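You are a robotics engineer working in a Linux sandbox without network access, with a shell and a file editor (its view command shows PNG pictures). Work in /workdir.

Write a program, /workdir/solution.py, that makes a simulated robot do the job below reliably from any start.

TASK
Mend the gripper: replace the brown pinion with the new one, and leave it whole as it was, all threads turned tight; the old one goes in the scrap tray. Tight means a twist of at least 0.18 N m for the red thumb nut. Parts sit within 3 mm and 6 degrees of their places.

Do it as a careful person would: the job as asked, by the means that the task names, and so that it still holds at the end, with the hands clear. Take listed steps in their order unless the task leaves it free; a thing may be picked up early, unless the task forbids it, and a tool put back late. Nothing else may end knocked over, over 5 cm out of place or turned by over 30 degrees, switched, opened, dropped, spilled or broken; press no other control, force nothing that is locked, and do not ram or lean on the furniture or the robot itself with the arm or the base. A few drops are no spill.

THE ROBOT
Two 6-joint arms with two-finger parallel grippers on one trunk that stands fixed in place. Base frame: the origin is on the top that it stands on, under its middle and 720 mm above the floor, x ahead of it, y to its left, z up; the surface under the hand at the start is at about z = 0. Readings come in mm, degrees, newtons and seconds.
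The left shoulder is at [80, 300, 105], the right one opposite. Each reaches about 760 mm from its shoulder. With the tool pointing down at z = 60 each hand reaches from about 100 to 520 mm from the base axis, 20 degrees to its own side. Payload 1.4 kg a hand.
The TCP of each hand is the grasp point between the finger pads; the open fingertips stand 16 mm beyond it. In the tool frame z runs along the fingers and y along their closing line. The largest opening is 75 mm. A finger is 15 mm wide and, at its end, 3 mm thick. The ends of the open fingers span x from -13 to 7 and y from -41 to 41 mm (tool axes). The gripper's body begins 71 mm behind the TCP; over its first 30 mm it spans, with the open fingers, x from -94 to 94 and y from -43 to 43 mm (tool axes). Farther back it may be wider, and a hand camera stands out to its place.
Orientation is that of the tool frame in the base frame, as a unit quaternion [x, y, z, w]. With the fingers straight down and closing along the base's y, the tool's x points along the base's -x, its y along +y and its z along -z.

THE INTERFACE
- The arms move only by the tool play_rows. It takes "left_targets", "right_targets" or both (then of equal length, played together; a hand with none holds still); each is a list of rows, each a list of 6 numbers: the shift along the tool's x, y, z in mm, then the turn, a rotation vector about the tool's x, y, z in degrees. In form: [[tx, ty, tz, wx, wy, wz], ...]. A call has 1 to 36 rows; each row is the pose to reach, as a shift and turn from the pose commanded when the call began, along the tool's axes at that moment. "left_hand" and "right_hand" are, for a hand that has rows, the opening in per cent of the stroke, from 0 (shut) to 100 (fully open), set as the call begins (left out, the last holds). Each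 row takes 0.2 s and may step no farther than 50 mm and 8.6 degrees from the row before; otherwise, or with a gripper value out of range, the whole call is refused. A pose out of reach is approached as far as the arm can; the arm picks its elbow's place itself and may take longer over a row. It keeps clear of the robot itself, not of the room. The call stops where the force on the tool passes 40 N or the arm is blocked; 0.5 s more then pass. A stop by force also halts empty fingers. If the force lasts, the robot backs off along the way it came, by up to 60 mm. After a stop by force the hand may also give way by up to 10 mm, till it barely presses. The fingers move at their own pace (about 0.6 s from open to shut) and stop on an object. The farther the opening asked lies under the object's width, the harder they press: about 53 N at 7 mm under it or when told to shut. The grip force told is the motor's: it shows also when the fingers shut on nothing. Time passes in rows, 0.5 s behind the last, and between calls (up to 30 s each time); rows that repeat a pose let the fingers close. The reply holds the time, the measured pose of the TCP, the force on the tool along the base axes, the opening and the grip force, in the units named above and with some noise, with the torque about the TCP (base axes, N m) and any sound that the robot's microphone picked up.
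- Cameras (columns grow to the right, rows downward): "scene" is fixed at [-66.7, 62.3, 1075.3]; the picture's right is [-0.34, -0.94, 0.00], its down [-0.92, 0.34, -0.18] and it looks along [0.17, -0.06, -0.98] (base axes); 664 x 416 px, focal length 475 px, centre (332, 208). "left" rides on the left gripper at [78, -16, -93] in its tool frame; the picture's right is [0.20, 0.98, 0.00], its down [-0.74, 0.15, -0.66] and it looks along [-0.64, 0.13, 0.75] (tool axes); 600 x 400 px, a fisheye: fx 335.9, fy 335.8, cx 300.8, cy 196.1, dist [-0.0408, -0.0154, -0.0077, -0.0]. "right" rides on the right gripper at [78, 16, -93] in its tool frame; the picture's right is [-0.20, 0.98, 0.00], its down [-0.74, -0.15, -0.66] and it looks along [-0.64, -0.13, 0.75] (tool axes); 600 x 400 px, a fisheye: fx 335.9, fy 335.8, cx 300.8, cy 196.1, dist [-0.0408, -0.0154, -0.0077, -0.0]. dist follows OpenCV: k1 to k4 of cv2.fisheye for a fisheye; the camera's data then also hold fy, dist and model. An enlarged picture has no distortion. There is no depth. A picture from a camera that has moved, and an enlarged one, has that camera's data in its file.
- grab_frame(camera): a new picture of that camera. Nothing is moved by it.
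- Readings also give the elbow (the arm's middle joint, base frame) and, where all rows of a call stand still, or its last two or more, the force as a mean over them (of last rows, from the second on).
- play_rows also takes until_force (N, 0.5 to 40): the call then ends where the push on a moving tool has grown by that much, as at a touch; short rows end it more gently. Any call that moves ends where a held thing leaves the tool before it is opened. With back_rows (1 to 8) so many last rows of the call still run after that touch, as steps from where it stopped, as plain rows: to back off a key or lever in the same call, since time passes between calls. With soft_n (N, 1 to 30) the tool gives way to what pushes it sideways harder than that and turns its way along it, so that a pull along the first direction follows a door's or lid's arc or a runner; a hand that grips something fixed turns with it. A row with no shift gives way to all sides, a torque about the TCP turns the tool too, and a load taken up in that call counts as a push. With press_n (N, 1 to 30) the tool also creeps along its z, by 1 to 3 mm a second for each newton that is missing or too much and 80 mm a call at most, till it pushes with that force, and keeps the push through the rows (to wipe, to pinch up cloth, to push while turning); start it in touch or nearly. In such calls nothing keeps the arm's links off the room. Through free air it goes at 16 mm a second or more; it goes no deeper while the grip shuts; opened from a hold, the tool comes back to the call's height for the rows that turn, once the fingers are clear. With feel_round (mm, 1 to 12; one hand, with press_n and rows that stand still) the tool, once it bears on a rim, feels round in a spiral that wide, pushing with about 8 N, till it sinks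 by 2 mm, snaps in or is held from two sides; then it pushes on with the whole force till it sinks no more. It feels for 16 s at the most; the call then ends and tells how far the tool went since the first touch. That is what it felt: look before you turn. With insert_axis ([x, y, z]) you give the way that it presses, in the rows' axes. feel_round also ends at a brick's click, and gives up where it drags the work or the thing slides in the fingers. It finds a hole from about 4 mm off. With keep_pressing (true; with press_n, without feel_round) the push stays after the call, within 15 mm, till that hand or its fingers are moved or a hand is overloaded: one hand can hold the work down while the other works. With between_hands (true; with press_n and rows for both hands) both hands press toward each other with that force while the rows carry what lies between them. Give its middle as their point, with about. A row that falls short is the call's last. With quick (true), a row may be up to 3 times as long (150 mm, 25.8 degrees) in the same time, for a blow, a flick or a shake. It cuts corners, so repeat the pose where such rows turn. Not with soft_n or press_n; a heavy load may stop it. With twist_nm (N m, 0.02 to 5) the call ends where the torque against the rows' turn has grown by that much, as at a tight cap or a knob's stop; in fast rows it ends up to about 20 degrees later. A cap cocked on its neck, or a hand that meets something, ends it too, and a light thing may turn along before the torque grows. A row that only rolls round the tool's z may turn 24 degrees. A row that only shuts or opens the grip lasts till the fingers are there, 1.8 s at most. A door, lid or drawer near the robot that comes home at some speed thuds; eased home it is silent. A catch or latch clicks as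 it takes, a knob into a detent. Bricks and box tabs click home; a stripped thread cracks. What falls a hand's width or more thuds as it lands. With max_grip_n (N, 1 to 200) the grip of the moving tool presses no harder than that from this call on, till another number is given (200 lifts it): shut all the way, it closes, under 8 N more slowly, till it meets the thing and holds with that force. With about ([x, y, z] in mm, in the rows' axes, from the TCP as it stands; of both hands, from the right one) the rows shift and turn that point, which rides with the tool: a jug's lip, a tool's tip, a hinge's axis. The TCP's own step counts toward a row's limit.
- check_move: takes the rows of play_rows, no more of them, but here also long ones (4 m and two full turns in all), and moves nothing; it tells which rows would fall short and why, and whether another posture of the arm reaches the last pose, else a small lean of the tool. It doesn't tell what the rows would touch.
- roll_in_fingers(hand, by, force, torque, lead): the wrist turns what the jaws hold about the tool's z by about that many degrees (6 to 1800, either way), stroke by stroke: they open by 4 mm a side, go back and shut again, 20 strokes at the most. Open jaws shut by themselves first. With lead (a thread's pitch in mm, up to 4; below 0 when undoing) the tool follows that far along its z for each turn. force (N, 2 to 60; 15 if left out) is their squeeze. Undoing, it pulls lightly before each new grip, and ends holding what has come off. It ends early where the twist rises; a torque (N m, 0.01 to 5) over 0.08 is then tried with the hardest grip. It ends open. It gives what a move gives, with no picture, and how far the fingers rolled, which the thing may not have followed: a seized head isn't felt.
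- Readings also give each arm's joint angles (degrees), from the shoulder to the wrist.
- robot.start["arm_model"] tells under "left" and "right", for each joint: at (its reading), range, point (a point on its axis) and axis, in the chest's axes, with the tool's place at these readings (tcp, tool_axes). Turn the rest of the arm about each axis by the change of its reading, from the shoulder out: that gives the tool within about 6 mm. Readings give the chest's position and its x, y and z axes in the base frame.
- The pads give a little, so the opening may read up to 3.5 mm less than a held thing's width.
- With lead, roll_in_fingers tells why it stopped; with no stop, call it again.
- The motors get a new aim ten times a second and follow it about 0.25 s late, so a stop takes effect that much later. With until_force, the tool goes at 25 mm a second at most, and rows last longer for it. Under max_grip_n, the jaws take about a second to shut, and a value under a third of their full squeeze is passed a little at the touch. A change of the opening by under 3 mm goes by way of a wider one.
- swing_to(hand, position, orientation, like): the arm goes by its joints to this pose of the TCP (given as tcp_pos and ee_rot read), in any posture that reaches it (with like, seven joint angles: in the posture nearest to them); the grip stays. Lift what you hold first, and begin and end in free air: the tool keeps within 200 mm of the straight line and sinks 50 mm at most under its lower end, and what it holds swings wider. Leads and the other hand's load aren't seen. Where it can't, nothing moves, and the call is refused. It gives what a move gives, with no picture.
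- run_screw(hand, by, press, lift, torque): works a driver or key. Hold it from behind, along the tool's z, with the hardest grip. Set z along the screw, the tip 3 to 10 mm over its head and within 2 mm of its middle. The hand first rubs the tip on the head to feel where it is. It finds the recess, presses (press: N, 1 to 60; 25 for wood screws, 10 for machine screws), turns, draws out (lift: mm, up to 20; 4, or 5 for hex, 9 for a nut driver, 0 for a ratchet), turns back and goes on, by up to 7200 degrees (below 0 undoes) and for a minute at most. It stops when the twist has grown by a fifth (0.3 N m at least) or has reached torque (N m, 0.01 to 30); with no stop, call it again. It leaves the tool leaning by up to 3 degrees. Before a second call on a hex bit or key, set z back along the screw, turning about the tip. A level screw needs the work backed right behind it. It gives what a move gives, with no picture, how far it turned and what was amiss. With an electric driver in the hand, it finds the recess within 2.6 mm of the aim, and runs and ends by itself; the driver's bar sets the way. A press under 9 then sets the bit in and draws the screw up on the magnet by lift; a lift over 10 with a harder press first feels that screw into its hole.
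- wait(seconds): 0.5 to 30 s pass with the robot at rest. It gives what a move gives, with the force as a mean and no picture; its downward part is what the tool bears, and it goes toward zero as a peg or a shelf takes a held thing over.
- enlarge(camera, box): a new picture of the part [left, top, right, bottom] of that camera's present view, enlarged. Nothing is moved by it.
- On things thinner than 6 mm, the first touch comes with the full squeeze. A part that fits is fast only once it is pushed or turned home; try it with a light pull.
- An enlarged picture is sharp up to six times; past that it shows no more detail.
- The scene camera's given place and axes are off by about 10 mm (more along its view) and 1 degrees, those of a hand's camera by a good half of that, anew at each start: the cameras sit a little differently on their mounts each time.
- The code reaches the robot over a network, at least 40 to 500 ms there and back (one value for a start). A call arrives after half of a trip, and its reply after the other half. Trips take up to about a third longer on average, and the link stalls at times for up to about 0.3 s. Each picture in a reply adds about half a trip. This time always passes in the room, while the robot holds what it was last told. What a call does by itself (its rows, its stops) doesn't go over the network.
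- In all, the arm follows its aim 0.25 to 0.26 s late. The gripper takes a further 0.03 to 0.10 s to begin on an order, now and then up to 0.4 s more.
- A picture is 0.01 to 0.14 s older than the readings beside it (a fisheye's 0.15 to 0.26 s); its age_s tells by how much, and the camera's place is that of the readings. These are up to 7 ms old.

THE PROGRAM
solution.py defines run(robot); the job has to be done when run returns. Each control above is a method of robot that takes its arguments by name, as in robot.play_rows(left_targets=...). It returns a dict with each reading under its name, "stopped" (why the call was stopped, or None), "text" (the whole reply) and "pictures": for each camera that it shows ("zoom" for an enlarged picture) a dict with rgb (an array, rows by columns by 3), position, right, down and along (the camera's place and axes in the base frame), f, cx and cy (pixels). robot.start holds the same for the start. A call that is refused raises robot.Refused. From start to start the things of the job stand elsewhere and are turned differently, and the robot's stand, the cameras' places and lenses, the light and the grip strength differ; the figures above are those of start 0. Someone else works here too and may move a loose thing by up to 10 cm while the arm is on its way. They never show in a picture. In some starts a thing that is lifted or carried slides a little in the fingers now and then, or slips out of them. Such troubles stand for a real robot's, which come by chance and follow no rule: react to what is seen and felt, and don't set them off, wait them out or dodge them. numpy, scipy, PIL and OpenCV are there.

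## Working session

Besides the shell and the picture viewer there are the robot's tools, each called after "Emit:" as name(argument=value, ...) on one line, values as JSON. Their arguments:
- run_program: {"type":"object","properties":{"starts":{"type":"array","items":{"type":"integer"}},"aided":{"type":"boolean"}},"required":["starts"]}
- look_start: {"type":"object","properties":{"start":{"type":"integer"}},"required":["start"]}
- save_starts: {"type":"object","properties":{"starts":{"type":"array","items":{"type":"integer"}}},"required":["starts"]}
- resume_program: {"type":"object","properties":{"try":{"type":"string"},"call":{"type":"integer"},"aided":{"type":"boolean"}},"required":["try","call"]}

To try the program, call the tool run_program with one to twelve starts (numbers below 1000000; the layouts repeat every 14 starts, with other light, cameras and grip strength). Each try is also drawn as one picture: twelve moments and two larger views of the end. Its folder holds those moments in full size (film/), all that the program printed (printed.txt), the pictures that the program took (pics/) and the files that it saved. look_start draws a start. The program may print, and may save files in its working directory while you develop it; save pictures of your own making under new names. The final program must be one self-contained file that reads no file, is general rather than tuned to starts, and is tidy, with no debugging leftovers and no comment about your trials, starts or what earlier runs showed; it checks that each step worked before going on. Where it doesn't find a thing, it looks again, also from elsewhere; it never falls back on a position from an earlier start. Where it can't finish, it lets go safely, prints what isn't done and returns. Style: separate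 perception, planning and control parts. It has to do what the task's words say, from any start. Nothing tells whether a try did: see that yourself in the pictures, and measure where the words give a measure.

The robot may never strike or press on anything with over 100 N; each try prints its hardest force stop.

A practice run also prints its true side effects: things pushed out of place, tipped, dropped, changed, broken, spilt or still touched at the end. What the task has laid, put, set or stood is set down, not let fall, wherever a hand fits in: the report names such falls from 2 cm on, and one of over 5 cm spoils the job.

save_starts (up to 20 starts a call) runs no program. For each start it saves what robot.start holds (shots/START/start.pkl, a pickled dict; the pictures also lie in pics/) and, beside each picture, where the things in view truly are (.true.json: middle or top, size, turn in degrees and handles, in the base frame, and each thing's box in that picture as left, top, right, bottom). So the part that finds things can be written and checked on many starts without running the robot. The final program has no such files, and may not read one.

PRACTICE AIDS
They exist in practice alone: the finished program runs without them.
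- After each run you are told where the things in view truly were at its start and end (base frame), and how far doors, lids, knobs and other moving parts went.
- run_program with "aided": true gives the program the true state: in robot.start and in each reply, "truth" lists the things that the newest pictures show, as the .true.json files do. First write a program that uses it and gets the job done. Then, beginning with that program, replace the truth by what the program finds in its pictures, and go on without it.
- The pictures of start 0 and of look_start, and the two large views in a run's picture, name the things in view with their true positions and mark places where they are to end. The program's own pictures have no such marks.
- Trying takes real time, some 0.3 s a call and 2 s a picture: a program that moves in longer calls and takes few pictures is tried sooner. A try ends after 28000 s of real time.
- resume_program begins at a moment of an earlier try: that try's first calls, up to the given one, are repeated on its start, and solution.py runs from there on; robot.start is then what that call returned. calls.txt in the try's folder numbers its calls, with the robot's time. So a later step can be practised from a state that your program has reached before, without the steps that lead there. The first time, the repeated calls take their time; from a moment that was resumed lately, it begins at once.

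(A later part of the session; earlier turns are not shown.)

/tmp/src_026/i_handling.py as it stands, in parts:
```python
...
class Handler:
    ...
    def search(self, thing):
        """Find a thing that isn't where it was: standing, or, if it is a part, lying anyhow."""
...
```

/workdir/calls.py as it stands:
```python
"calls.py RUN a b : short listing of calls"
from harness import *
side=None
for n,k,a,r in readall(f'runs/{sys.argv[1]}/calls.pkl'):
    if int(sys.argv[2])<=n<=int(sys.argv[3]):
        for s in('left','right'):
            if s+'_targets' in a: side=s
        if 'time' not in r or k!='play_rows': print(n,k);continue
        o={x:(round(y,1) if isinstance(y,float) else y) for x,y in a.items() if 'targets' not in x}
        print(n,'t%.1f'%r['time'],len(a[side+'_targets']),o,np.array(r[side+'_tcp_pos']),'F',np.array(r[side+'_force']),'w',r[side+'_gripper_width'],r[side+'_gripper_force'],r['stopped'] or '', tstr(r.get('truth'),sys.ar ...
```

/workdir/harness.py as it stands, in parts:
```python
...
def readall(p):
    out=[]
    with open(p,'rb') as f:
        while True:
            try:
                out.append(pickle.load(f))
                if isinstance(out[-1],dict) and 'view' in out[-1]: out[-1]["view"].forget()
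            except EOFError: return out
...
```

View /tmp/m.png

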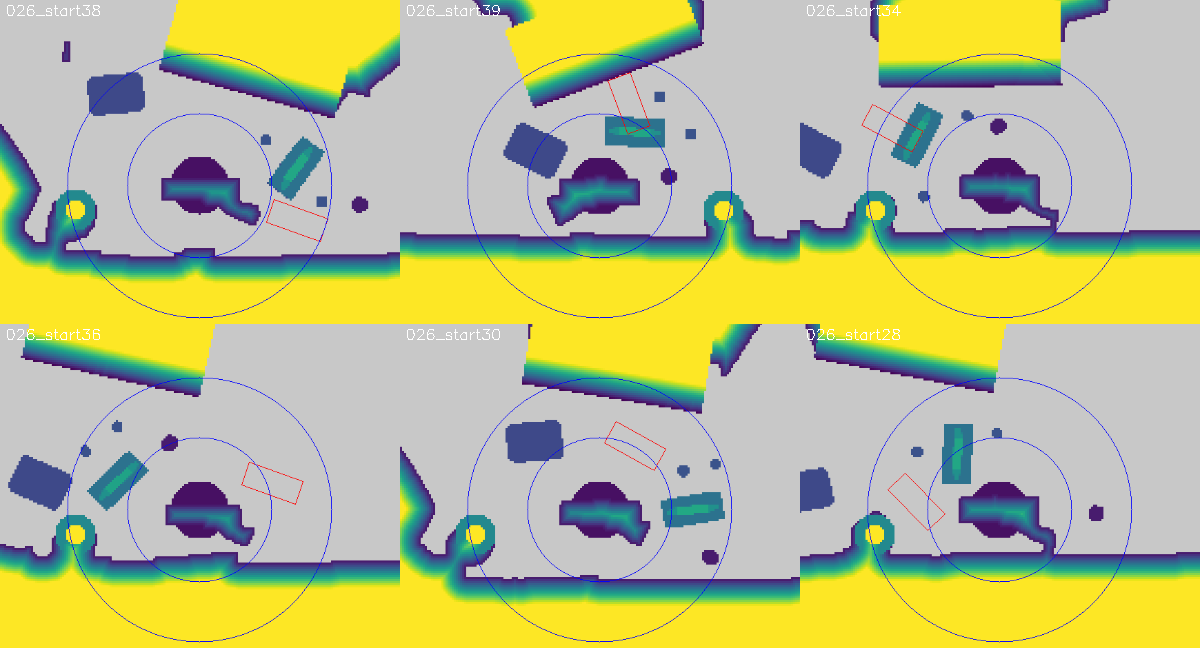

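```bash
cd /workdir && grep -n '' runs/026_start34/log.txt | sed -n '/#26[0-9]/,$p' | head -24 | cut -c1-200; python calls.py 026_start34 262 274 | cut -c1-150; tail -22 runs/026_start34/log.txt | head -12 | cut -c1-150
```

```text
157:   #264 check_move None ['every row is in reach']
158:   parking cover [80.  5.] yaw -4 cost 468 stance 0 lean 31
159:   route: least cost 10838
160:  #268 held cover s0.26 n280 [-4.92 -0.5  -0.94 -1.34 -0.26  0.52]
161:  #268 slid cover s0.79 n398 [   0.57   -0.42    0.85  -35.94   -2.4  -175.56]
162:   #269 play_rows None ["right hand out of reach, approached as far as the arm can: row 5 (row 5: the arm would meet the robot's body; short by 9.0 mm and 6.0 degrees)"]
163:!! setback take out the cover | the arm stopped (out of reach) | body 180,-102,31 y-28; pini 204,-294,5 y51; jaw 174,-87,52 y-28; jaw 186,-118,52 y152; cove 101,3,33 y176 t22; nut 230,-223,16 y-25
164:== #269 t491 real809 cpu39 mem209 take out the cover | body 180,-102,31 y-28; pini 204,-294,5 y51; jaw 174,-87,52 y-28; jaw 186,-118,52 y152; cove 101,3,33 y176 t22; nut 230,-223,16 y-25; nut 34,-
165:   route: least cost 7206
166:== #273 t497 real816 cpu39 mem209 take out the cover | body 180,-102,31 y-28; pini 204,-294,5 y51; jaw 174,-87,52 y-28; jaw 186,-118,52 y152; cove 95,-1,53 y175 t23; nut 230,-223,16 y-25; nut 34,-
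167:   route: least cost 10848
168:   #274 check_move None ['every row is in reach']
169:   parking cover [200. -40.] yaw -118 cost 364 stance 0 lean 8
170:   route: least cost 10848
171:  #278 held cover s0.20 n436 [ 4.43  0.34 -0.41  1.58 -0.61 -0.36]
172:  #278 slid cover s0.66 n395 [  3.7    0.22   0.45   1.34 -18.87  -0.36]
173:   touch at 23.7 doubt 1.1 [-3.7  0.2 15.2]
174:   #284 check_move None ['every row is in reach']
175:   parking cover [155.   5.] yaw -17 cost 381 stance 0 lean 27
176:  #288 held cover s0.14 n317 [-1.77 -4.81  0.34 -1.3  -0.66  4.47]
177:  #288 slid cover s0.54 n225 [   4.37   -0.05    0.28   30.81   -0.17 -177.18]
178:   touch at -2.7 doubt 1.4 [-0.3 -0.2  2.1]
179:!! setback take out the cover | a pose was out of reach | body 180,-102,31 y-28; pini 204,-294,5 y51; jaw 174,-87,52 y-27; jaw 186,-118,52 y152; cove 152,2,8 y162; nut 230,-223,16 y-25; nut 34,-11
180:== #298 t543 real896 cpu48 mem209 take out the cover | body 180,-102,31 y-28; pini 204,-294,5 y51; jaw 174,-87,52 y-27; jaw 186,-118,52 y152; cove 152,2,8 y162; nut 230,-223,16 y-25; nut 34,-117,1
262 t475.4 15 {} [207.7 -35.4  50. ] F [-1.1  0.4 16.7] w 45.5 31.5  
263 t476.8 4 {} [203.  -39.   55.9] F [ 1.8  0.4 -3.4] w 45.5 31.3  
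264 check_move
265 t479.7 5 {} [195.5 -55.3 144.6] F [-1.9 -1.8 -2.6] w 45.5 31.4  
266 t484.5 21 {} [102.2  -1.1 156.8] F [ 0.5 -3.2 -5.2] w 45.5 31.5  
267 t486.1 5 {} [107.9   5.1  52.7] F [ 1.2 -1.5  6. ] w 45.5 31.6  
268 enlarge
269 t491.4 6 {} [104.2   6.4  55.4] F [5.8 0.1 9.7] w 45.5 32.3  
270 t493.0 4 {'max_grip_n': 40, 'right_hand': 0.0} [104.2   6.4  55.3] F [ 6.2  1.3 10.2] w 45.5 32.9  
271 t494.6 5 {} [104.2   5.5  56. ] F [ 5.3 -2.5 -0.4] w 45.5 32.4  
272 t495.9 2 {} [98.9  3.1 58.6] F [ 2.8 -1.8 -3.8] w 45.5 32.5  
273 t496.8 2 {} [101.1   1.5  75.9] F [-0.1 -1.5 -3.6] w 45.5 32.5  
274 check_move
== #298 t543 real896 cpu48 mem209 take out the cover | body 180,-102,31 y-28; pini 204,-294,5 y51; jaw 174,-87,52 y-27; jaw 186,-118,52 y152; cove 152
!! setback take out the cover | a pose was out of reach | body 180,-102,31 y-28; pini 204,-294,5 y51; jaw 174,-87,52 y-27; jaw 186,-118,52 y152; cove 
== #298 t543 real896 cpu48 mem209 take out the cover | body 180,-102,31 y-28; pini 204,-294,5 y51; jaw 174,-87,52 y-27; jaw 186,-118,52 y152; cove 152
!! setback take out the cover | a pose was out of reach | body 180,-102,31 y-28; pini 204,-294,5 y51; jaw 174,-87,52 y-27; jaw 186,-118,52 y152; cove 
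== #298 t543 real896 cpu48 mem209 take out the cover | body 180,-102,31 y-28; pini 204,-294,5 y51; jaw 174,-87,52 y-27; jaw 186,-118,52 y152; cove 152
!! setback take out the cover | a pose was out of reach | body 180,-102,31 y-28; pini 204,-294,5 y51; jaw 174,-87,52 y-27; jaw 186,-118,52 y152; cove 
== #298 t543 real896 cpu48 mem209 take out the cover | body 180,-102,31 y-28; pini 204,-294,5 y51; jaw 174,-87,52 y-27; jaw 186,-118,52 y152; cove 152
!! setback take out the cover | a pose was out of reach | body 180,-102,31 y-28; pini 204,-294,5 y51; jaw 174,-87,52 y-27; jaw 186,-118,52 y152; cove 
== #298 t543 real896 cpu48 mem209 take out the cover | body 180,-102,31 y-28; pini 204,-294,5 y51; jaw 174,-87,52 y-27; jaw 186,-118,52 y152; cove 152
!! setback take out the cover | a pose was out of reach | body 180,-102,31 y-28; pini 204,-294,5 y51; jaw 174,-87,52 y-27; jaw 186,-118,52 y152; cove 
== #298 t543 real896 cpu48 mem209 take out the cover | body 180,-102,31 y-28; pini 204,-294,5 y51; jaw 174,-87,52 y-27; jaw 186,-118,52 y152; cove 152
!! setback take out the cover | a pose was out of reach | body 180,-102,31 y-28; pini 204,-294,5 y51; jaw 174,-87,52 y-27; jaw 186,-118,52 y152; cove 
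```

```bash
cd /workdir && awk '/^== .*take the brown pinion to the tray/{p=1} p{print; n++} n>42{exit}' runs/026_start28/log.txt | grep -v 'check_move\|merit' | cut -c1-170
```

```text
== #395 t691 real1040 cpu52 mem222 take the brown pinion to the tray | body 196,-205,31 y-2; pini 49,-535,5 y100; jaw 189,-50,24 y-155; jaw 288,-95,24 y-97; cove 67,-121,
  #400 close gripper s0.75 n582 [-0.24  0.5   0.04  0.05 -0.04  0.  ]
   surprise 1
  #400 fitted brown pinion s0.79 n110 [ 0.02  0.04 -0.   -0.    0.   -0.17]
   close_on [-0.08 -0.04  0.46  0.19 -0.56 -0.18]
  #408 held brown pinion s0.62 n537 [ 0.18 -0.06 -0.14  0.09 -0.12 -0.18]
  #413 close scrap tray s0.66 n165 [-12.95  -2.32  -1.84   0.42   0.11  -3.72]
  #418 close scrap tray s0.70 n176 [ 0.31 -0.33 -0.48 -2.23 -0.17  0.03]
  #419 held brown pinion s0.63 n533 [-0.01 -0.05  0.06  0.06  0.19  0.11]
   touch at 10.0 doubt 3.2 [-1.   0.5  1.5]
!! setback take the brown pinion to the tray | the tray's floor isn't where it should be | body 196,-205,31 y-2; pini 49,-535,5 y100; jaw 189,-50,24 y-155; jaw 288,-95,24
== #421 t726 real1084 cpu55 mem222 take the brown pinion to the tray | body 196,-205,31 y-2; pini 49,-535,5 y100; jaw 189,-50,24 y-155; jaw 288,-95,24 y-97; cove 67,-121,
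== #425 t731 real1089 cpu55 mem222 take the brown pinion to the tray | body 196,-205,31 y-2; pini 49,-535,5 y100; jaw 189,-50,24 y-155; jaw 288,-95,24 y-97; cove 67,-121,
  #428 close scrap tray s0.71 n179 [-0.06 -0.45 -0.66 -1.64  0.05  0.03]
  #429 held brown pinion s0.62 n533 [-0.01 -0.02  0.01 -0.04  0.01 -0.01]
   touch at 8.5 doubt 3.2 [-0.7 -2.1  0.5]
!! setback take the brown pinion to the tray | the tray's floor isn't where it should be | body 196,-205,31 y-2; pini 49,-535,5 y100; jaw 189,-50,24 y-155; jaw 288,-95,24
== #432 t740 real1102 cpu56 mem222 take the brown pinion to the tray | body 196,-205,31 y-2; pini 49,-535,5 y100; jaw 189,-50,24 y-155; jaw 288,-95,24 y-97; cove 67,-121,
== #437 t747 real1108 cpu56 mem222 take the brown pinion to the tray | body 196,-205,31 y-2; pini 49,-535,5 y100; jaw 189,-50,24 y-155; jaw 288,-95,24 y-97; cove 67,-121,
  #441 close scrap tray s0.71 n175 [ 0.08 -0.25 -0.51 -1.45  0.18 -0.11]
  #442 held brown pinion s0.62 n535 [-0.02 -0.02  0.01 -0.04  0.05  0.01]
   touch at 11.3 doubt 3.2 [ 0.  -1.1  1.1]
!! setback take the brown pinion to the tray | the tray's floor isn't where it should be | body 196,-205,31 y-2; pini 49,-535,5 y100; jaw 189,-50,24 y-155; jaw 288,-95,24
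== #445 t757 real1121 cpu58 mem222 take the brown pinion to the tray | body 196,-205,31 y-2; pini 49,-535,5 y100; jaw 189,-50,24 y-155; jaw 288,-95,24 y-97; cove 67,-121,
== #449 t763 real1127 cpu58 mem222 take the brown pinion to the tray | body 196,-205,31 y-2; pini 49,-535,5 y100; jaw 189,-50,24 y-155; jaw 288,-95,24 y-97; cove 67,-121,
  #452 close scrap tray s0.72 n176 [-0.11  0.03 -0.39 -1.24  0.12 -0.1 ]
  #453 held brown pinion s0.62 n535 [-0.01 -0.01  0.02  0.02 -0.01 -0.  ]
   touch at 12.5 doubt 3.2 [-0.1  0.8  1.7]
!! setback take the brown pinion to the tray | the tray's floor isn't where it should be | body 196,-205,31 y-2; pini 49,-535,5 y100; jaw 189,-50,24 y-155; jaw 288,-95,24
== #456 t771 real1140 cpu59 mem222 take the brown pinion to the tray | body 196,-205,31 y-2; pini 49,-535,5 y100; jaw 189,-50,24 y-155; jaw 288,-95,24 y-97; cove 67,-121,
== #460 t777 real1145 cpu59 mem222 take the brown pinion to the tray | body 196,-205,31 y-2; pini 49,-535,5 y100; jaw 189,-50,24 y-155; jaw 288,-95,24 y-97; cove 67,-121,
```

```bash
cd /workdir && python calls.py 026_start28 417 421 "brown pinion"| cut -c1-150;  python calls.py 026_start28 429 432 "brown pinion"| cut -c1-150; python calls.py 026_start28 462 478 "brown pinion"| cut -c1-150; python - <<'E'
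from harness import *
for n,k,a,r in readall('runs/026_start28/calls.pkl'):
    if n in(419,420,421,430,431,432) and k=='play_rows': print(n,np.array(r['right_joint angles']),np.array(a['right_targets'])[-1])
E
grep -h "touch at" runs/026_*/log.txt | awk '{printf "%s/%s ", $3,$5}'
```

```text
417 t720.3 2 {} [112.2 155.1  72.9] F [-0.5  3.1  1.5] w 33.1 37.4  pini 109,155,56 y-99 t1
418 enlarge
419 enlarge
420 t723.7 7 {} [111.8 154.8  39.5] F [0.2 0.7 0.3] w 33.1 36.8  pini 109,154,23 y-99 t1
421 t725.5 5 {} [111.9 156.2  37.5] F [-1.   0.5  1.5] w 33.1 37.1  pini 109,156,21 y-99 t1
429 enlarge
430 t736.6 7 {} [112.4 155.9  40.7] F [0.2 2.7 0.8] w 33.1 37.0  pini 110,155,24 y-99 t1
431 t738.4 5 {} [112.4 156.2  35.8] F [-0.7  0.5  0.8] w 33.1 36.9  pini 110,156,19 y-98 t1
432 t739.9 4 {} [112.7 156.8  35.9] F [-0.7 -2.1  0.5] w 33.1 36.7  pini 110,156,19 y-98 t1
462 t779.0 2 {} [114.6 157.4  81.1] F [-2.1 -8.5 -2. ] w 33.1 37.0  pini 112,157,64 y-99 t1
463 enlarge
464 enlarge
465 t782.8 8 {} [112.3 156.6  44.4] F [-0.4 -2.8  0.2] w 33.1 36.3  pini 112,156,27 y-99 t1
466 t783.9 2 {} [112.5 157.4  42.2] F [1.5 1.1 3.2] w 33.1 36.4  pini 112,157,25 y-99 t1
467 t785.9 6 {} [111.9 156.1  35.5] F [0.7 0.7 0.7] w 33.1 36.9  pini 112,155,19 y-99 t1
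468 t787.4 4 {} [112.5 156.1  33.8] F [-0.6 -6.3 -0.7] w 33.1 36.3  pini 112,155,17 y-99 t1
469 t789.0 4 {} [112.4 156.5  32.1] F [ 0.  -2.5  0.2] w 33.1 36.8  pini 112,155,15 y-99 t1
470 t790.5 4 {'max_grip_n': 40, 'right_hand': 54.8} [112.8 155.9  32.4] F [-1.2 -5.6 -0.9] w 41.0 0.1  pini 110,157,9 y-99
471 t791.8 3 {} [113.8 155.6  37.3] F [-0.1 -1.3 -2. ] w 41.0 0.1  pini 110,157,9 y-99
472 t793.6 5 {} [113.  155.5  47.3] F [-0.5  1.2 -1.2] w 41.0 0.0  pini 110,157,9 y-99
473 t794.8 2 {} [113.7 154.4  64.2] F [ 0.4 -1.8 -2.5] w 41.0 0.0  pini 110,157,9 y-99
474 t796.1 3 {} [115.  155.1  77.9] F [-1.2 -4.8 -1.5] w 41.0 0.1  pini 110,157,9 y-99
475 enlarge
476 check_move
477 check_move
478 t800.2 6 {'right_hand': 57.3} [116.  158.6 213.5] F [-1.   0.2 -2.9] w 43.1 0.1  pini 110,157,9 y-99
420 [ 78.4  41.9   0.   66.7  71.5  90.8 101.5] [ 1.24 -0.12 33.59 -0.49 -0.38 -0.59]
421 [ 78.4  41.9   0.   67.1  70.7  90.9 101.5] [-0.85  0.68  6.41 -0.2  -0.3  -0.16]
430 [ 78.4  41.8   0.   66.6  71.4  90.9 101.1] [ 1.62 -3.29 39.37  0.55  0.06 -0.2 ]
431 [ 78.4  41.8   0.   67.7  70.1  90.9 101. ] [-0.07  0.32  6.45 -0.05  0.05  0.03]
432 [ 78.4  41.8   0.   67.6  69.9  90.9 101. ] [ 0.11  2.49 -0.32 -0.54 -0.01 -0.  ]
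0.5/2.6 0.1/1.4 0.5/1.5 -1.0/1.5 10.0/3.2 8.5/3.2 11.3/3.2 12.5/3.2 4.6/3.2 -1.1/1.2 -1.1/1.9 0.8/1.6 -0.6/1.9 0.0/1.1 -0.4/1.6 -0.0/1.5 0.3/1.8 2.4/1.8 0.5/2.9 1.8/2.1 -0.9/1.3 0.2/1.5 -0.3/1.3 -1.4/3.2 -1.1/1.9 -1.2/1.6 -0.7/1.8 2.1/3.2 0.1/1.9 0.2/1.0 0.4/1.5 -0.1/1.3 -1.0/0.8 0.3/1.5 0.1/1.2 4.6/1.7 0.4/1.3 -0.5/1.4 0.0/1.6 23.9/1.3 23.7/1.1 -2.7/1.4 -0.9/2.2 0.1/2.0 0.2/2.2 -0.9/0.9 -0.8/3.2 0.0/2.2 -0.7/1.9 0.6/5.7 5.8/0.9 -0.6/1.6 6.6/2.8 -1.4/1.6 -0.2/1.5 1.2/1.3 -1.3/1.1 -1.3/1.8 0.3/2.7 0.2/2.4 -0.1/2.2 0.4/1.2 23.5/1.3 26.2/1.4 23.2/2.2 -0.7/1.7 -0.4/1.2 1.3/1.6 0.2/5.6 0.7/1.6 -0.1/1.9 -0.2/1.4 1.1/1.7 -0.7/2.2 -0.8/1.0 -1.1/2.9 
```

```bash
cd /workdir && python calls.py 026_start28 608 623 "slotted cover"| cut -c1-170; grep -n -B12 "#621 play" runs/026_start28/log.txt | cut -c1-150
```

```text
608 t982.9 2 {} [  70.3 -120.9   61. ] F [0.6 2.4 2.2] w 54.0 0.1  cove 67,-121,8 y18
609 enlarge
610 t985.2 3 {} [  71.1 -119.8   41.9] F [-0.5 -0.5  2.5] w 54.0 0.0  cove 67,-121,8 y18
611 t986.3 2 {} [  70.8 -121.3   41.2] F [-0.2  2.   0.8] w 54.0 0.0  cove 67,-121,8 y18
612 t988.0 5 {} [  70.7 -120.7   26.7] F [-0.2 -0.3  2.3] w 54.0 0.1  cove 67,-121,8 y18
613 t989.6 4 {'max_grip_n': 40, 'right_hand': 0.0} [  70.2 -120.7   26.8] F [-0.3 -2.3 -0.2] w 45.6 36.8  cove 67,-120,8 y18
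614 t991.4 5 {} [  70.7 -120.9   45. ] F [-0.7 -0.1 -3.7] w 45.6 37.2  cove 67,-120,26 y18
615 enlarge
616 check_move
617 t994.0 4 {} [  72.3 -120.8  112.5] F [-0.1 -0.2 -4.1] w 45.6 37.1  cove 67,-119,94 y18
618 t996.3 8 {} [ 196.9 -268.9  118.2] F [ 2.5  1.1 -1.6] w 45.6 37.2  cove 197,-267,101 y-1 t1
619 enlarge
620 enlarge
621 t999.9 4 {} [ 196.6 -207.4  114.1] F [ 0.1 -2.1 -1.2] w 19.7 0.1 stopped in row 4 (right hand): the held thing left the tool; the commanded pose is now the measured o
622 t1001.4 4 {'max_grip_n': 40, 'right_hand': 0.0} [ 196.9 -207.5  114. ] F [-0.5 -0.5  0.7] w 0.0 15.7  cove 200,-206,69 y-5
623 t1002.6 2 {} [ 196.9 -207.5  114. ] F [ 0.7  0.2 -0.2] w 0.0 16.0  cove 200,-206,69 y-5
406-   #606 check_move None ['every row is in reach']
407-   pick cover tilt 0 lean 0 slant 0 width 45 [ 0.   0.  24.5]
408-  #609 close cover s0.80 n505 [ 1.38 -0.48  0.3   0.37 -0.18 -0.04]
409-   merit 0.80 colour 0.89
410-   surprise 3
411-   close_on [ 0.1  -0.57 -0.05  0.17 -0.17 -0.08]
412-  #615 held cover s0.73 n453 [ 0.09  0.57  0.03 -0.12  0.11 -0.2 ]
413-   #616 check_move None ['every row is in reach']
414-  #619 close gripper s0.80 n676 [-0.86 -0.43 -0.09 -0.07  0.15 -0.01]
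415-   merit 0.80 colour 0.64
416-   surprise 2
417-  #620 held cover s0.71 n455 [-0.03  0.03  0.02 -0.52  0.05  0.03]
418:   #621 play_rows stopped in row 4 (right hand): the held thing left the tool; the commanded pose is now the measured one ['stopped in row 4 (righ
```

```bash
cd /workdir && grep -B14 "#562 play" runs/026_start29/log.txt | cut -c1-250; python calls.py 026_start29 553 563 "slotted cover,gripper body"| cut -c1-170
```

```text
   settled [ 0.11  0.3  -0.03  0.06 -0.04 -0.07]
   sink [-0.1   0.08 -1.01  0.08  0.15 -0.07] [ 0.5 -0.9  1.6] body 297,208,31 y-158; pini 297,208,33 y-68; jaw 312,202,58 y-158; jaw 281,213,52 y22; cove 226,128,8 y134; nut 302,107,16 y161; nut 296,310,16 y-156
   sunk 3.49 
   sink [ 0.18  0.08 -1.11  0.11  0.16  0.08] [ 0.4 -0.4  2.4] body 297,208,31 y-158; pini 297,208,33 y-68; jaw 312,202,56 y-158; jaw 281,213,52 y22; cove 226,128,8 y134; nut 302,107,16 y161; nut 296,310,16 y-156
   sink [ 0.23 -0.08 -2.19  0.08  0.25  0.02] [0.7 0.4 4.3] body 297,208,31 y-158; pini 297,208,33 y-70; jaw 312,202,52 y-158; jaw 282,213,52 y23; cove 226,128,8 y134; nut 302,107,16 y161; nut 296,310,16 y-156
  #553 track s0.63 n857 [ 0.36 -0.36  0.71 -0.02 -0.06  0.06]
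  #553 fitted jaw s0.81 n202 [ 0.64 -0.14 -0.03 -0.16  0.12 -0.12]
== #553 t920 real1345 cpu80 mem216 put in the cover | body 297,208,31 y-158; pini 297,208,33 y-70; jaw 312,202,52 y-158; jaw 282,213,52 y23; cove 226,128,8 y134; nut 302,107,16 y161; nut 296,310,16 y-156; pini 193,362,9 y164; tray 193,362,14 y-91
   #554 check_move None ['every row is in reach']
   #555 check_move None ['every row is in reach']
   pick cover tilt 0 lean 0 slant 0 width 45 [ 0.   0.  24.5]
  #560 close cover s0.88 n488 [ 1.11  1.54 -0.64 -0.08  0.21  0.21]
   merit 0.88 colour 0.91
   surprise 1
   #562 play_rows stopped in row 2 (left hand): the force on the tool passed its limit at 40 N (the readings are from after the stop); the commanded pose is now the measured one ['stops so far: 1, the hardest at 40 N', 'stopped in row 2 (left hand): 
553 enlarge
554 check_move
555 check_move
556 t923.6 5 {'left_hand': 72.0} [225.3 254.5 110.2] F [ 2.6 -3.6  2.8] w 54.0 0.0  body 297,208,31 y-158; cove 226,128,8 y134
557 t926.8 12 {} [186.3 185.1  81.7] F [1.2 0.4 1.8] w 54.0 0.1  body 297,208,31 y-158; cove 226,128,8 y134
558 t928.4 4 {} [233.1 134.8  82.3] F [-1.7  3.8 -1.6] w 54.0 0.2  body 297,208,31 y-158; cove 226,128,8 y134
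559 t929.6 2 {} [232.2 133.1  62. ] F [1.6 0.3 3.5] w 54.0 0.0  body 297,208,31 y-158; cove 226,128,8 y134
560 enlarge
561 t932.1 4 {} [232.2 133.2  60.1] F [ 1.4 -2.4 19. ] w 53.6 0.1  body 297,208,31 y-158; cove 226,128,8 y134
562 t933.7 2 {} [216.1 130.5  34.6] F [-0.6  0.   0.7] w 54.0 0.0 stopped in row 2 (left hand): the force on the tool passed its limit at 40 N (the readings are from afte
563 t935.7 6 {} [217.6 130.5  43.9] F [-0.3  0.5 -2.5] w 54.0 0.0  body 297,220,31 y-151; cove 221,124,8 y136
```

```bash
cd /workdir && cat show.py; awk '/DROP/{p=1} p{print; n++} n>62{exit}' runs/026_start32/log.txt | grep -v "check_move\|surprise" | sed 's/; pini 235,-560,5 y-5//; s/; nut.*//' | cut -c1-200
```

```text
"show.py RUN n1 n2 ... : overlays of the traced views at these call numbers (a-b for ranges)"
from harness import *
from tools import *
import k_job
want=set()
for a in sys.argv[2:]:
    lo,_,hi=a.partition('-');want|=set(range(int(lo),int(hi or lo)+1))
by={}
with open(f'runs/{sys.argv[1]}/views.pkl','rb') as f:
    while True:
        try: d=pickle.load(f)
        except EOFError: break
        if d['n'] in want: by.setdefault(d['n'],[]).append(d)
ims=[];size=600 if len(by)<=2 else 400 if len(by)<=9 else 300
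for n,L in by.items():
    im=overlay(L[0]['view'],[i for d in L for i in d['items']],hand_shape(L[0]['w']).placed(inverse(L[0]['mount'])),gain=1.4) if 0 else overlay(L[0]['view'],[i for d in L for i in d['items']],k_job.hand_shape(L[0]['w']).placed(inverse(L[0]['mount'])),gain=1.4,scale=size/600 if 0 else 1)
    k=size/max(im.shape[:2]);im=cv2.resize(im,None,fx=k,fy=k,interpolation=cv2.INTER_AREA);cv2.putText(im,'%d %s'%(n,L[0]['kind']),(4,14),0,.45,(255,255,0),1);ims.append(im)
sheet(ims,'/tmp/m.png',1200//size)
   DROP ('cover', 'out') (0.05, 0, 0, 0) [ 217.12 -338.04  114.72]
!! setback take out the cover | practice drop | body 212,-351,31 y-113; jaw 228,-343,52 y-113; jaw 198,-357,52 y68; cove 203,-335,73 y-122 t52
== #233 t416 real717 cpu32 mem183 take out the cover | body 212,-351,31 y-113; jaw 228,-343,52 y-113; jaw 198,-357,52 y68; cove 203,-335,73 y-122 t52
  #241 close gripper s0.37 n622 [ 0.83  1.16 -0.35  0.45 -0.5  -0.61]
   merit 0.37 colour 0.95
  #242 close gripper s0.34 n619 [-1.02 -0.96 -1.49 -1.16  1.12 -8.09]
   merit 0.34 colour 0.96
   spot gripper 0.26 s0.26 n322 g1.00 [ 148.83 -353.83    1.11]
   spot gripper 0.39 s0.39 n324 g1.00 [ 219.35 -348.15   -6.74]
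   spot gripper 0.37 s0.37 n334 g1.00 [ 213.58 -345.62   -1.32]
   spot gripper 0.38 s0.38 n327 g1.00 [ 219.23 -348.75   -6.83]
  #246 close cover s0.40 n252 [-4.43  0.64 -0.68 -1.26  0.82 -8.35]
   traces 0.57 [ 160. -350.]
  #246 anyhow cover s0.52 n309 [-8.69 -2.72  7.12  5.59  0.1  -8.62]
   merit 0.52 colour 0.92
   spot cover 0.48 s0.48 n137 g0.98 [ 262.81 -337.96    3.85]
   spot cover 0.40 s0.40 n131 g0.98 [ 255.62 -367.42    0.24]
   spot cover 0.43 s0.43 n132 g0.94 [ 277.91 -338.68    1.17]
   traces 0.55 [ 265. -400.]
  #250 close cover s0.09 n219 [ 28.26   7.07  -0.72   0.33   0.34 -11.36]
   traces 0.42 [ 225. -360.]
  #250 anyhow cover s0.82 n505 [ -55.34   62.69   67.02   30.66  -53.28 -111.29]
   merit 0.82 colour 0.98
   found cover [ 209.66 -337.31   67.02] tilt 51 off seat [-8.14 -9.17 21.59 51.83 -3.73 -8.67] body 212,-351,31 y-113; jaw 228,-343,52 y-113; jaw 198,-357,52 y68; cove 203,-335,73 y-122 t52
== #250 t438 real759 cpu44 mem214 pick up the cover, which lies astray | body 212,-351,31 y-113; jaw 228,-343,52 y-113; jaw 198,-357,52 y68; cove 203,-335,73 y-122 t52
   pick cover tilt 51 lean 21 slant 30 width 54 [-0.   -1.98  3.43]
  #255 close cover s0.76 n526 [ 2.96 -1.09  1.64 -1.06  0.29  0.06]
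   merit 0.76 colour 0.99
   close_on [-0.29  0.7   0.08  0.41 -0.19 -0.08]
   #260 play_rows stopped in row 4 (right hand): the held thing left the tool; the commanded pose is now the measured one ['stopped in row 4 (right hand): the held thing left the tool; the commanded p
!! setback pick up the cover, which lies astray | the arm stopped (stopped in row 4 (right hand): the held thing left the tool; the commanded pose is now the measured one) | body 212,-351,31 y-113; ja
== #260 t454 real777 cpu45 mem214 pick up the cover, which lies astray | body 212,-351,31 y-113; jaw 227,-344,52 y-113; jaw 198,-358,52 y67; cove 201,-336,74 y-120 t87
  #269 close gripper s0.37 n619 [ 0.25  2.8   0.44  0.66  1.28 -1.63]
   merit 0.37 colour 0.91
  #270 close gripper s0.38 n606 [ 1.72 11.25 -1.57  0.56 -0.11 -7.24]
   merit 0.38 colour 0.91
   spot gripper 0.00 s0.25 n290 g1.00 [ 156.26 -351.13   -2.77]
   spot gripper 0.43 s0.43 n318 g1.00 [ 226.9  -352.96   -2.76]
   spot gripper 0.44 s0.44 n320 g1.00 [ 220.29 -352.07    1.13]
   spot gripper 0.43 s0.43 n322 g1.00 [ 222.19 -353.18   -0.56]
  #274 close cover s0.71 n12 [-16.67 -25.94  -0.61  -0.05  -0.05   9.92]
   traces 0.39 [ 285. -365.]
  #274 anyhow cover s0.81 n60 [  7.75 -53.18   2.46 -45.16  32.3  -11.96]
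   merit 0.81 colour 0.45
   found cover [ 219.86 -339.86   47.07] tilt 55 off seat [ -9.55   1.47   1.75  43.12 -35.86 -20.8 ] body 214,-352,31 y-115; jaw 229,-346,52 y-115 t1; jaw 200,-357,52 y66 t1; cove 209,-343,73 y-120 t
== #274 t470 real815 cpu53 mem214 pick up the cover, which lies astray | body 214,-352,31 y-115; jaw 229,-346,52 y-115 t1; jaw 200,-357,52 y66 t1; cove 209,-343,73 y-120 t51
   pick cover tilt 55 lean 35 slant 90 width 16 [ -5.5  -29.53   8.3 ]
  #278 close cover s0.14 n273 [-10.72  -0.99   0.93   0.45  -0.13  10.59]
   traces 0.43 [ 240. -330.]
  #278 anyhow cover s0.72 n33 [  34.49   23.59  -32.54  102.33   52.6  -130.42]
   merit 0.72 colour 1.00
   pick cover tilt 39 lean 39 slant 0 width 45 [-0. -0. 26.]
  #283 close cover s0.28 n312 [  7.45   4.88  -0.36  -1.01   0.26 -10.14]
   traces 0.40 [ 225. -320.]
```

```bash
cd /workdir && cat > tr.py <<'E'
"tr.py RUN a b pattern: log lines between two calls"
import sys,re
a,b=int(sys.argv[2]),int(sys.argv[3]);n=0;keep=sys.argv[4] if len(sys.argv)>4 else 'xxx'
for l in open(f'runs/{sys.argv[1]}/log.txt'):
    m=re.match(r'\s*(?:== )?#(\d+)',l);n=int(m[1]) if m else n
    if a<=n<=b and not re.search('check_move|surprise',l):
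        parts=re.split(r'(?:; |\| | )(?=(?:body|pini|jaw|cove|nut|tray) -?\d+,)',l.rstrip())
        print((parts[0]+' '+'; '.join(p for p in parts[1:] if re.match(keep,p)))[:210])
E
python tr.py 026_start28 128 165 nut; echo; python tr.py 026_start33 140 175 nut
```

```text
  #133 track s0.78 n747 [-0.05  0.21  0.17 -0.03  0.    0.11] 
   hold [ 1.41 -0.12 -0.43  0.38  0.03  0.  ] 
   stroke 225 rise 5.62 [-0.09  0.04  0.21  0.04 -0.07 -0.  ] w 23.4 tw -0.10 t 267.0 nut 140,-203,69 y-2; nut 256,-207,75 y-154
   hold [ 1.07 -1.97  1.53 -0.   -0.3  -0.  ] 
   stroke 225 rise 6.00 [-0.93  1.24 -0.35  0.21  0.45 -0.  ] w 23.5 tw -0.08 t 281.7 nut 140,-203,69 y-2; nut 256,-207,75 y71 t1
  #145 track s0.76 n900 [ 0.28 -0.27 -0.09  0.12  0.06 -0.11] 
   lifted 3.4 True nut 140,-203,69 y-2; nut 254,-206,78 y71
  #147 held thumb nut s0.71 n219 [  0.11  -0.41  -0.46   0.02  -0.5  -17.1 ] 
   parking thumb nut [ 200. -100.] yaw -103 cost 101 stance 0 lean 0 
   DROP ('thumb nut', 'out') (0.9, 0, 0, -30) [ 206.32 -115.42  131.17] 
!! setback take out the thumb nut | practice drop  nut 140,-204,69 y-2; nut 193,-85,11 y-25 t76
== #154 t297 real464 cpu22 mem189 take out the thumb nut  nut 140,-204,69 y-2; nut 193,-85,11 y-25 t76
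  #161 close gripper s0.72 n856 [-0.65 -0.87 -1.22 -0.73  0.2   0.04] 
   merit 0.72 colour 0.48 
  #164 close thumb nut s0.18 n149 [ -3.21 -28.38  -0.88   0.98   0.55  34.8 ] 
   traces 0.53 [195. -80.] 
  #164 anyhow thumb nut s0.77 n151 [-33.05 -17.95   7.84  76.08  36.07  79.41] 
   merit 0.77 colour 0.97 
   found thumb nut [198.97 -63.98   7.14] tilt 76 off seat [-62.35 137.43 -45.41  71.75 -25.79   4.15] nut 140,-204,69 y-2; nut 193,-85,11 y-25 t76
== #164 t309 real482 cpu27 mem222 pick up the thumb nut, which lies astray  nut 140,-204,69 y-2; nut 193,-85,11 y-25 t76
   pick thumb nut tilt 76 lean 25 slant 52 width 24 [-7.56  4.36 33.2 ] 

  #143 close gripper s0.71 n764 [-1.59  0.15  0.18  0.72  0.25  0.41] 
   merit 0.71 colour 0.53 
  #146 close thumb nut s0.21 n103 [-29.44 -34.43   3.27  -0.08   0.    29.68] 
   traces 0.00 [ -400. -1000.] 
   merit 0.00 colour 0.00 
   traces 0.00 [ -400. -1000.] 
   traces 0.00 [ -400. -1000.] 
   spot thumb nut 0.51 s0.51 n28 g1.00 [ 94.84 139.81  -2.53] 
   traces 0.82 [190. 415.] 
  #156 close thumb nut s0.34 n138 [  1.66 -12.45  -0.45   1.43   1.32  13.89] 
   traces 0.39 [100. 155.] 
  #156 anyhow thumb nut s0.89 n140 [  -0.33   -4.86   35.   -177.97  -22.4    -0.58] 
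   merit 0.89 colour 0.90 
   found thumb nut [ 95.91 142.81  31.95] tilt 179 off seat [  68.04 -172.16  -21.01   15.02  178.57    0.11] nut 325,247,69 y-113; nut 96,146,16 y-77 t180
== #156 t296 real478 cpu36 mem219 pick up the thumb nut, which lies astray  nut 325,247,69 y-113; nut 96,146,16 y-77 t180
   pick thumb nut tilt 179 lean 38 slant 142 width 24 [-6.46  6.46 14.6 ] 
  #163 close thumb nut s0.62 n207 [ 1.85  1.72  1.2  -0.84  0.23 -0.09] 
   traces 0.22 [105. 145.] 
  #163 anyhow thumb nut s0.73 n212 [   1.33    1.9    -2.17   -0.8    -0.29 -134.9 ] 
   merit 0.73 colour 0.71 
   close_on [-8.7   3.5  -0.5   1.15  1.79 -0.27] 
!! setback pick up the thumb nut, which lies astray | the fingers shut to 0 mm on the thumb nut  nut 325,247,69 y-113; nut 83,139,16 y-109 t180
== #168 t316 real507 cpu40 mem219 pick up the thumb nut, which lies astray  nut 325,247,69 y-113; nut 83,139,16 y-109 t180
  #174 close thumb nut s0.91 n124 [  6.24 -12.82  -2.65   0.41  -0.56  31.08] 
   merit 0.91 colour 0.83 
   found thumb nut [ 83.64 135.91  31.96] tilt 179 off seat [  79.13 -180.83  -20.98   -6.57  179.01   -0.17] nut 325,247,69 y-113; nut 83,139,16 y-109 t180
== #174 t325 real517 cpu41 mem219 pick up the thumb nut, which lies astray  nut 325,247,69 y-113; nut 83,139,16 y-109 t180
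```

```bash
cd /workdir && python tr.py 026_start28 165 200 nut | cut -c1-150; echo; python tr.py 026_start33 175 215 nut | grep -v "merit\|traces"| cut -c1-150; grep -A12 "DROP ('jaw', 'in')" runs/026_start33/log.txt | grep -o "== #[0-9]*" | tr '\n' ' '
```

```text
   pick thumb nut tilt 76 lean 25 slant 52 width 24 [-7.56  4.36 33.2 ] 
  #168 close thumb nut s0.79 n190 [-1.23  0.5   0.19  0.13  0.74  0.2 ] 
   merit 0.79 colour 0.78 
   close_on [ 9.02  7.36 -1.5   2.45 -2.58  1.34] 
!! setback pick up the thumb nut, which lies astray | the fingers shut to 0 mm on the thumb nut  nut 140,-204,69 y-3; nut 190,-73,11 y-56 t76
== #175 t327 real511 cpu28 mem222 pick up the thumb nut, which lies astray  nut 140,-204,69 y-3; nut 190,-73,11 y-56 t76
  #181 close thumb nut s0.19 n149 [-16.26  -7.1   -2.44  -0.6   -0.37  16.95] 
   traces 0.45 [190. -65.] 
  #181 anyhow thumb nut s0.86 n143 [ -1.2    1.42  -4.6   31.49  -0.86 -51.21] 
   merit 0.86 colour 0.98 
   found thumb nut [202.31 -57.51   7.13] tilt 76 off seat [-59.22 143.99 -45.4   40.54 -64.68  16.04] nut 140,-204,69 y-3; nut 190,-73,11 y-56 t76
== #181 t334 real523 cpu30 mem222 pick up the thumb nut, which lies astray  nut 140,-204,69 y-3; nut 190,-73,11 y-56 t76
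   pick thumb nut tilt 76 lean 39 slant 38 width 24 [-6.47  1.73 35.23] 
  #184 close thumb nut s0.87 n157 [-1.9  -0.49  0.8   0.41  1.06 -0.62] 
   merit 0.87 colour 0.85 
   close_on [-0.3   0.54 -0.07 -0.01  0.31  0.35] 
  #191 held thumb nut s0.67 n187 [-0.45  0.39  4.41 -0.01 -0.45  1.81] 
== #191 t350 real542 cpu32 mem222 take out the thumb nut  nut 140,-204,69 y-3; nut 186,-76,28 y-55 t77
   route: least cost 10892 
   parking thumb nut [ 200. -100.] yaw -38 cost 119 stance 0 lean 37 
   route: least cost 7628 
  #198 held thumb nut s0.66 n180 [ 0.04  0.14  0.16  0.42 -0.13  0.27] 
   touch at 0.5 doubt 2.6 [0.7 0.  2.5] 

   pick thumb nut tilt 179 lean 38 slant 142 width 24 [-9.13  0.   14.6 ] 
  #180 close thumb nut s0.66 n207 [ 2.01  1.48  0.12 -0.64 -0.24 -0.02] 
  #180 anyhow thumb nut s0.71 n213 [  1.57   1.2   -2.77  -0.62  -0.46 -89.92] 
   close_on [-0.45 -0.1  -0.58 -0.14  0.09 -0.14] 
  #186 held thumb nut s0.71 n257 [-1.36 -0.46 -2.61 -0.39 -0.14 -0.14] 
== #186 t343 real540 cpu44 mem219 take out the thumb nut  nut 325,247,69 y-113; nut 90,135,31 y-108 t179
   parking thumb nut [200.  80.] yaw -17 cost 163 stance 99 lean 43 
  #195 held thumb nut s0.76 n254 [-0.16 -0.09 -0.11 -0.16  0.36  0.15] 
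   touch at 2.1 doubt 3.2 [-1.8  0.3  4.1] 
  #206 close thumb nut s0.31 n214 [-1.04 -4.77 -2.08  0.48 -1.62 20.61] 
  #206 anyhow thumb nut s0.38 n205 [ -9.75  -5.78  44.83 -90.49 136.2  -11.87] 
  #210 close thumb nut s0.16 n137 [-30.31  12.88   0.22  -1.03  -0.52  11.81] 
  #210 anyhow thumb nut s0.78 n99 [-61.49  20.95  12.56  -2.8   78.68 -42.63] 
== #210 t375 real593 cpu51 mem219 pick up the thumb nut, which lies astray  nut 325,247,69 y-113; nut 209,75,11 y-108 t76
   pick thumb nut tilt 77 lean 33 slant 45 width 24 [-6.74  3.89 34.28] 
  #213 close thumb nut s0.77 n196 [ 0.84 -1.1   0.34 -0.15  0.54  1.73] 
   close_on [-0.74 -1.83 -0.06 -0.04 -0.16  0.03] 
== #572 
```

```bash
cd /workdir && python calls.py 026_start28 168 174 | cut -c1-120;  python calls.py 026_start33 163 167 | cut -c1-120; n=$(grep -A40 "DROP ('jaw', 'in')" runs/026_start35/log.txt | grep -o "== #[0-9]*" | head -2 | tr -d '=# ' | tr '\n' ' '); echo $n; set -- $n; python tr.py 026_start35 $1 $(($1+45)) jaw | cut -c1-150
```

```text
168 enlarge
169 t318.8 4 {} [ 192.1 -103.8   37.3] F [ 2.6 -0.3  1.8] w 35.3 0.1  
170 t320.5 5 {} [ 193.4 -102.6   32. ] F [ 1.7 -2.2 12.7] w 35.3 0.1  
171 t321.7 2 {} [ 186.6 -104.7   25.7] F [ 4.9  0.8 19.7] w 35.3 0.2  
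172 t322.8 2 {} [ 183.5 -104.8   24.5] F [ 0.   0.4 23.3] w 35.3 0.0  
173 t324.3 4 {'max_grip_n': 40, 'right_hand': 0.0} [ 186.1 -104.6   27.4] F [-0.5 -1.2  7.8] w 0.0 36.7  
174 t325.5 2 {} [ 186.6 -104.8   27.5] F [1.7 0.2 7.7] w 0.0 37.6  
163 enlarge
164 t310.2 4 {} [111.2 150.6  30.2] F [1.7 1.7 0.3] w 34.5 0.1  
165 t312.0 5 {} [110.3 144.8  19.6] F [4.1 0.5 4.9] w 34.5 0.0  
166 t313.5 4 {'max_grip_n': 40, 'left_hand': 0.0} [110.5 144.8  19.6] F [-1.2  1.   0.6] w 0.0 37.0  
167 t314.6 2 {} [110.6 144.8  19.6] F [-0.7  1.   0. ] w 0.0 37.2  
433
== #433 t726 real1089 cpu71 mem218 put in the jaw  jaw 383,254,25 y-84 t64; jaw 232,373,24 y-158
  #440 close gripper s0.69 n591 [ 1.69  0.57  0.51 -0.02  0.09  0.07] 
   merit 0.69 colour 0.81 
  #443 close jaw s0.37 n228 [-2.92 17.36  0.58  0.16  0.16  2.76] 
   traces 0.07 [390. 250.] 
   merit 0.34 colour 0.41 
   spot jaw 0.26 s0.37 n66 g0.56 [399.12 263.85   3.4 ] 
   spot jaw 0.38 s0.53 n74 g0.58 [407.1  241.71   2.56] 
   traces 0.07 [390. 250.] 
   spot jaw 0.57 s0.57 n52 g1.00 [277.1  348.21   2.09] 
   spot jaw 0.37 s0.37 n51 g1.00 [267.83 346.85   2.41] 
   traces 0.00 [ -400. -1000.] 
  #450 close jaw s0.32 n156 [20.87 18.25 -3.25 -1.32 -0.18 -0.6 ] 
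   traces 0.00 [ -400. -1000.] 
   merit 0.23 colour 0.33 
   spot jaw 0.34 s0.34 n48 g1.00 [268.24 411.78   1.73] 
   spot jaw 0.32 s0.32 n52 g1.00 [271.   366.07  -0.56] 
   traces 0.05 [395. 235.] 
   spot jaw 0.33 s0.45 n62 g0.58 [404.77 279.95  -1.77] 
   spot jaw 0.43 s0.49 n52 g0.71 [387.79 242.51   1.85] 
   traces 0.15 [400. 265.] 
  #459 close jaw s0.31 n208 [ 28.56 -10.41   0.4    0.23  -2.58  10.65] 
   traces 0.00 [ -400. -1000.] 
   merit 0.25 colour 0.36 
   spot jaw 0.00 s0.00 n0 g0.60 [394.52 280.74  -0.  ] 
   spot jaw 0.00 s0.00 n0 g0.71 [382.96 260.52  -0.  ] 
   spot jaw 0.00 s0.00 n0 g0.56 [403.18 248.96  -0.  ] 
   spot jaw 0.29 s0.37 n45 g0.62 [399.42 276.39   0.59] 
   spot jaw 0.48 s0.52 n39 g0.75 [386.56 254.64  -2.32] 
   spot jaw 0.46 s0.63 n35 g0.58 [424.31 249.13   3.92] 
   spot jaw 0.39 s0.52 n41 g0.60 [400.05 250.11   0.93] 
   spot jaw 0.42 s0.54 n37 g0.62 [411.95 237.84  -0.97] 
   spot jaw 0.71 s0.71 n44 g1.00 [280.15 345.2    1.98] 
   spot jaw 0.33 s0.33 n30 g1.00 [266.64 387.07  -0.22] 
   spot jaw 0.36 s0.36 n36 g1.00 [272.94 358.74   0.12] 
   spot jaw 0.57 s0.57 n44 g1.00 [288.45 351.99   3.67] 
   spot jaw 0.37 s0.37 n46 g1.00 [255.76 395.87  -0.54] 
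   spot jaw 0.33 s0.33 n33 g1.00 [271.24 356.67   1.21] 
   traces 0.00 [ -400. -1000.] 
   traces 0.13 [395. 245.] 
   traces 0.06 [400. 255.] 
   traces 0.00 [ -400. -1000.] 
   traces 0.00 [ -400. -1000.] 
   traces 0.00 [ -400. -1000.] 
  #476 close jaw s0.22 n175 [ -6.05  13.32  -0.35   0.37   0.31 -14.01] 
   traces 0.00 [ -400. -1000.] 
   merit 0.16 colour 0.32 
```

```bash
cd /workdir && python calls.py 026_start32 255 262 "slotted cover" | cut -c1-170; python show.py 026_start32 241 246 250 255 274 278 283 287
```

```text
255 enlarge
256 t449.0 3 {} [ 203.2 -334.9   88.2] F [-0.8  0.2  2.3] w 63.2 0.2  cove 203,-335,73 y-122 t52
257 t450.6 5 {} [ 208.3 -339.    74.7] F [-0.9  1.5  1.7] w 63.2 0.0  cove 203,-335,73 y-122 t52
258 t452.0 4 {'max_grip_n': 40, 'right_hand': 0.0} [ 208.4 -339.2   74.7] F [0.6 0.3 0.7] w 52.6 33.7  cove 205,-336,73 y-122 t52
259 t452.9 2 {} [ 208.4 -339.2   74.7] F [ 0.6 -0.1  0.8] w 52.6 33.7  cove 205,-336,73 y-122 t52
260 t454.2 5 {} [ 206.4 -338.2   82.5] F [1.5 1.6 3. ] w 28.9 0.1 stopped in row 4 (right hand): the held thing left the tool; the commanded pose is now the measured one 
261 t455.6 4 {'max_grip_n': 40, 'right_hand': 0.0} [ 203.5 -337.9   81.6] F [-0.3  0.8  3.9] w 15.2 38.1  cove 198,-336,74 y-121 t98
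262 t456.5 2 {} [ 203.5 -337.9   81.6] F [0.2 0.9 3.9] w 15.2 38.0  cove 198,-336,74 y-121 t98
```

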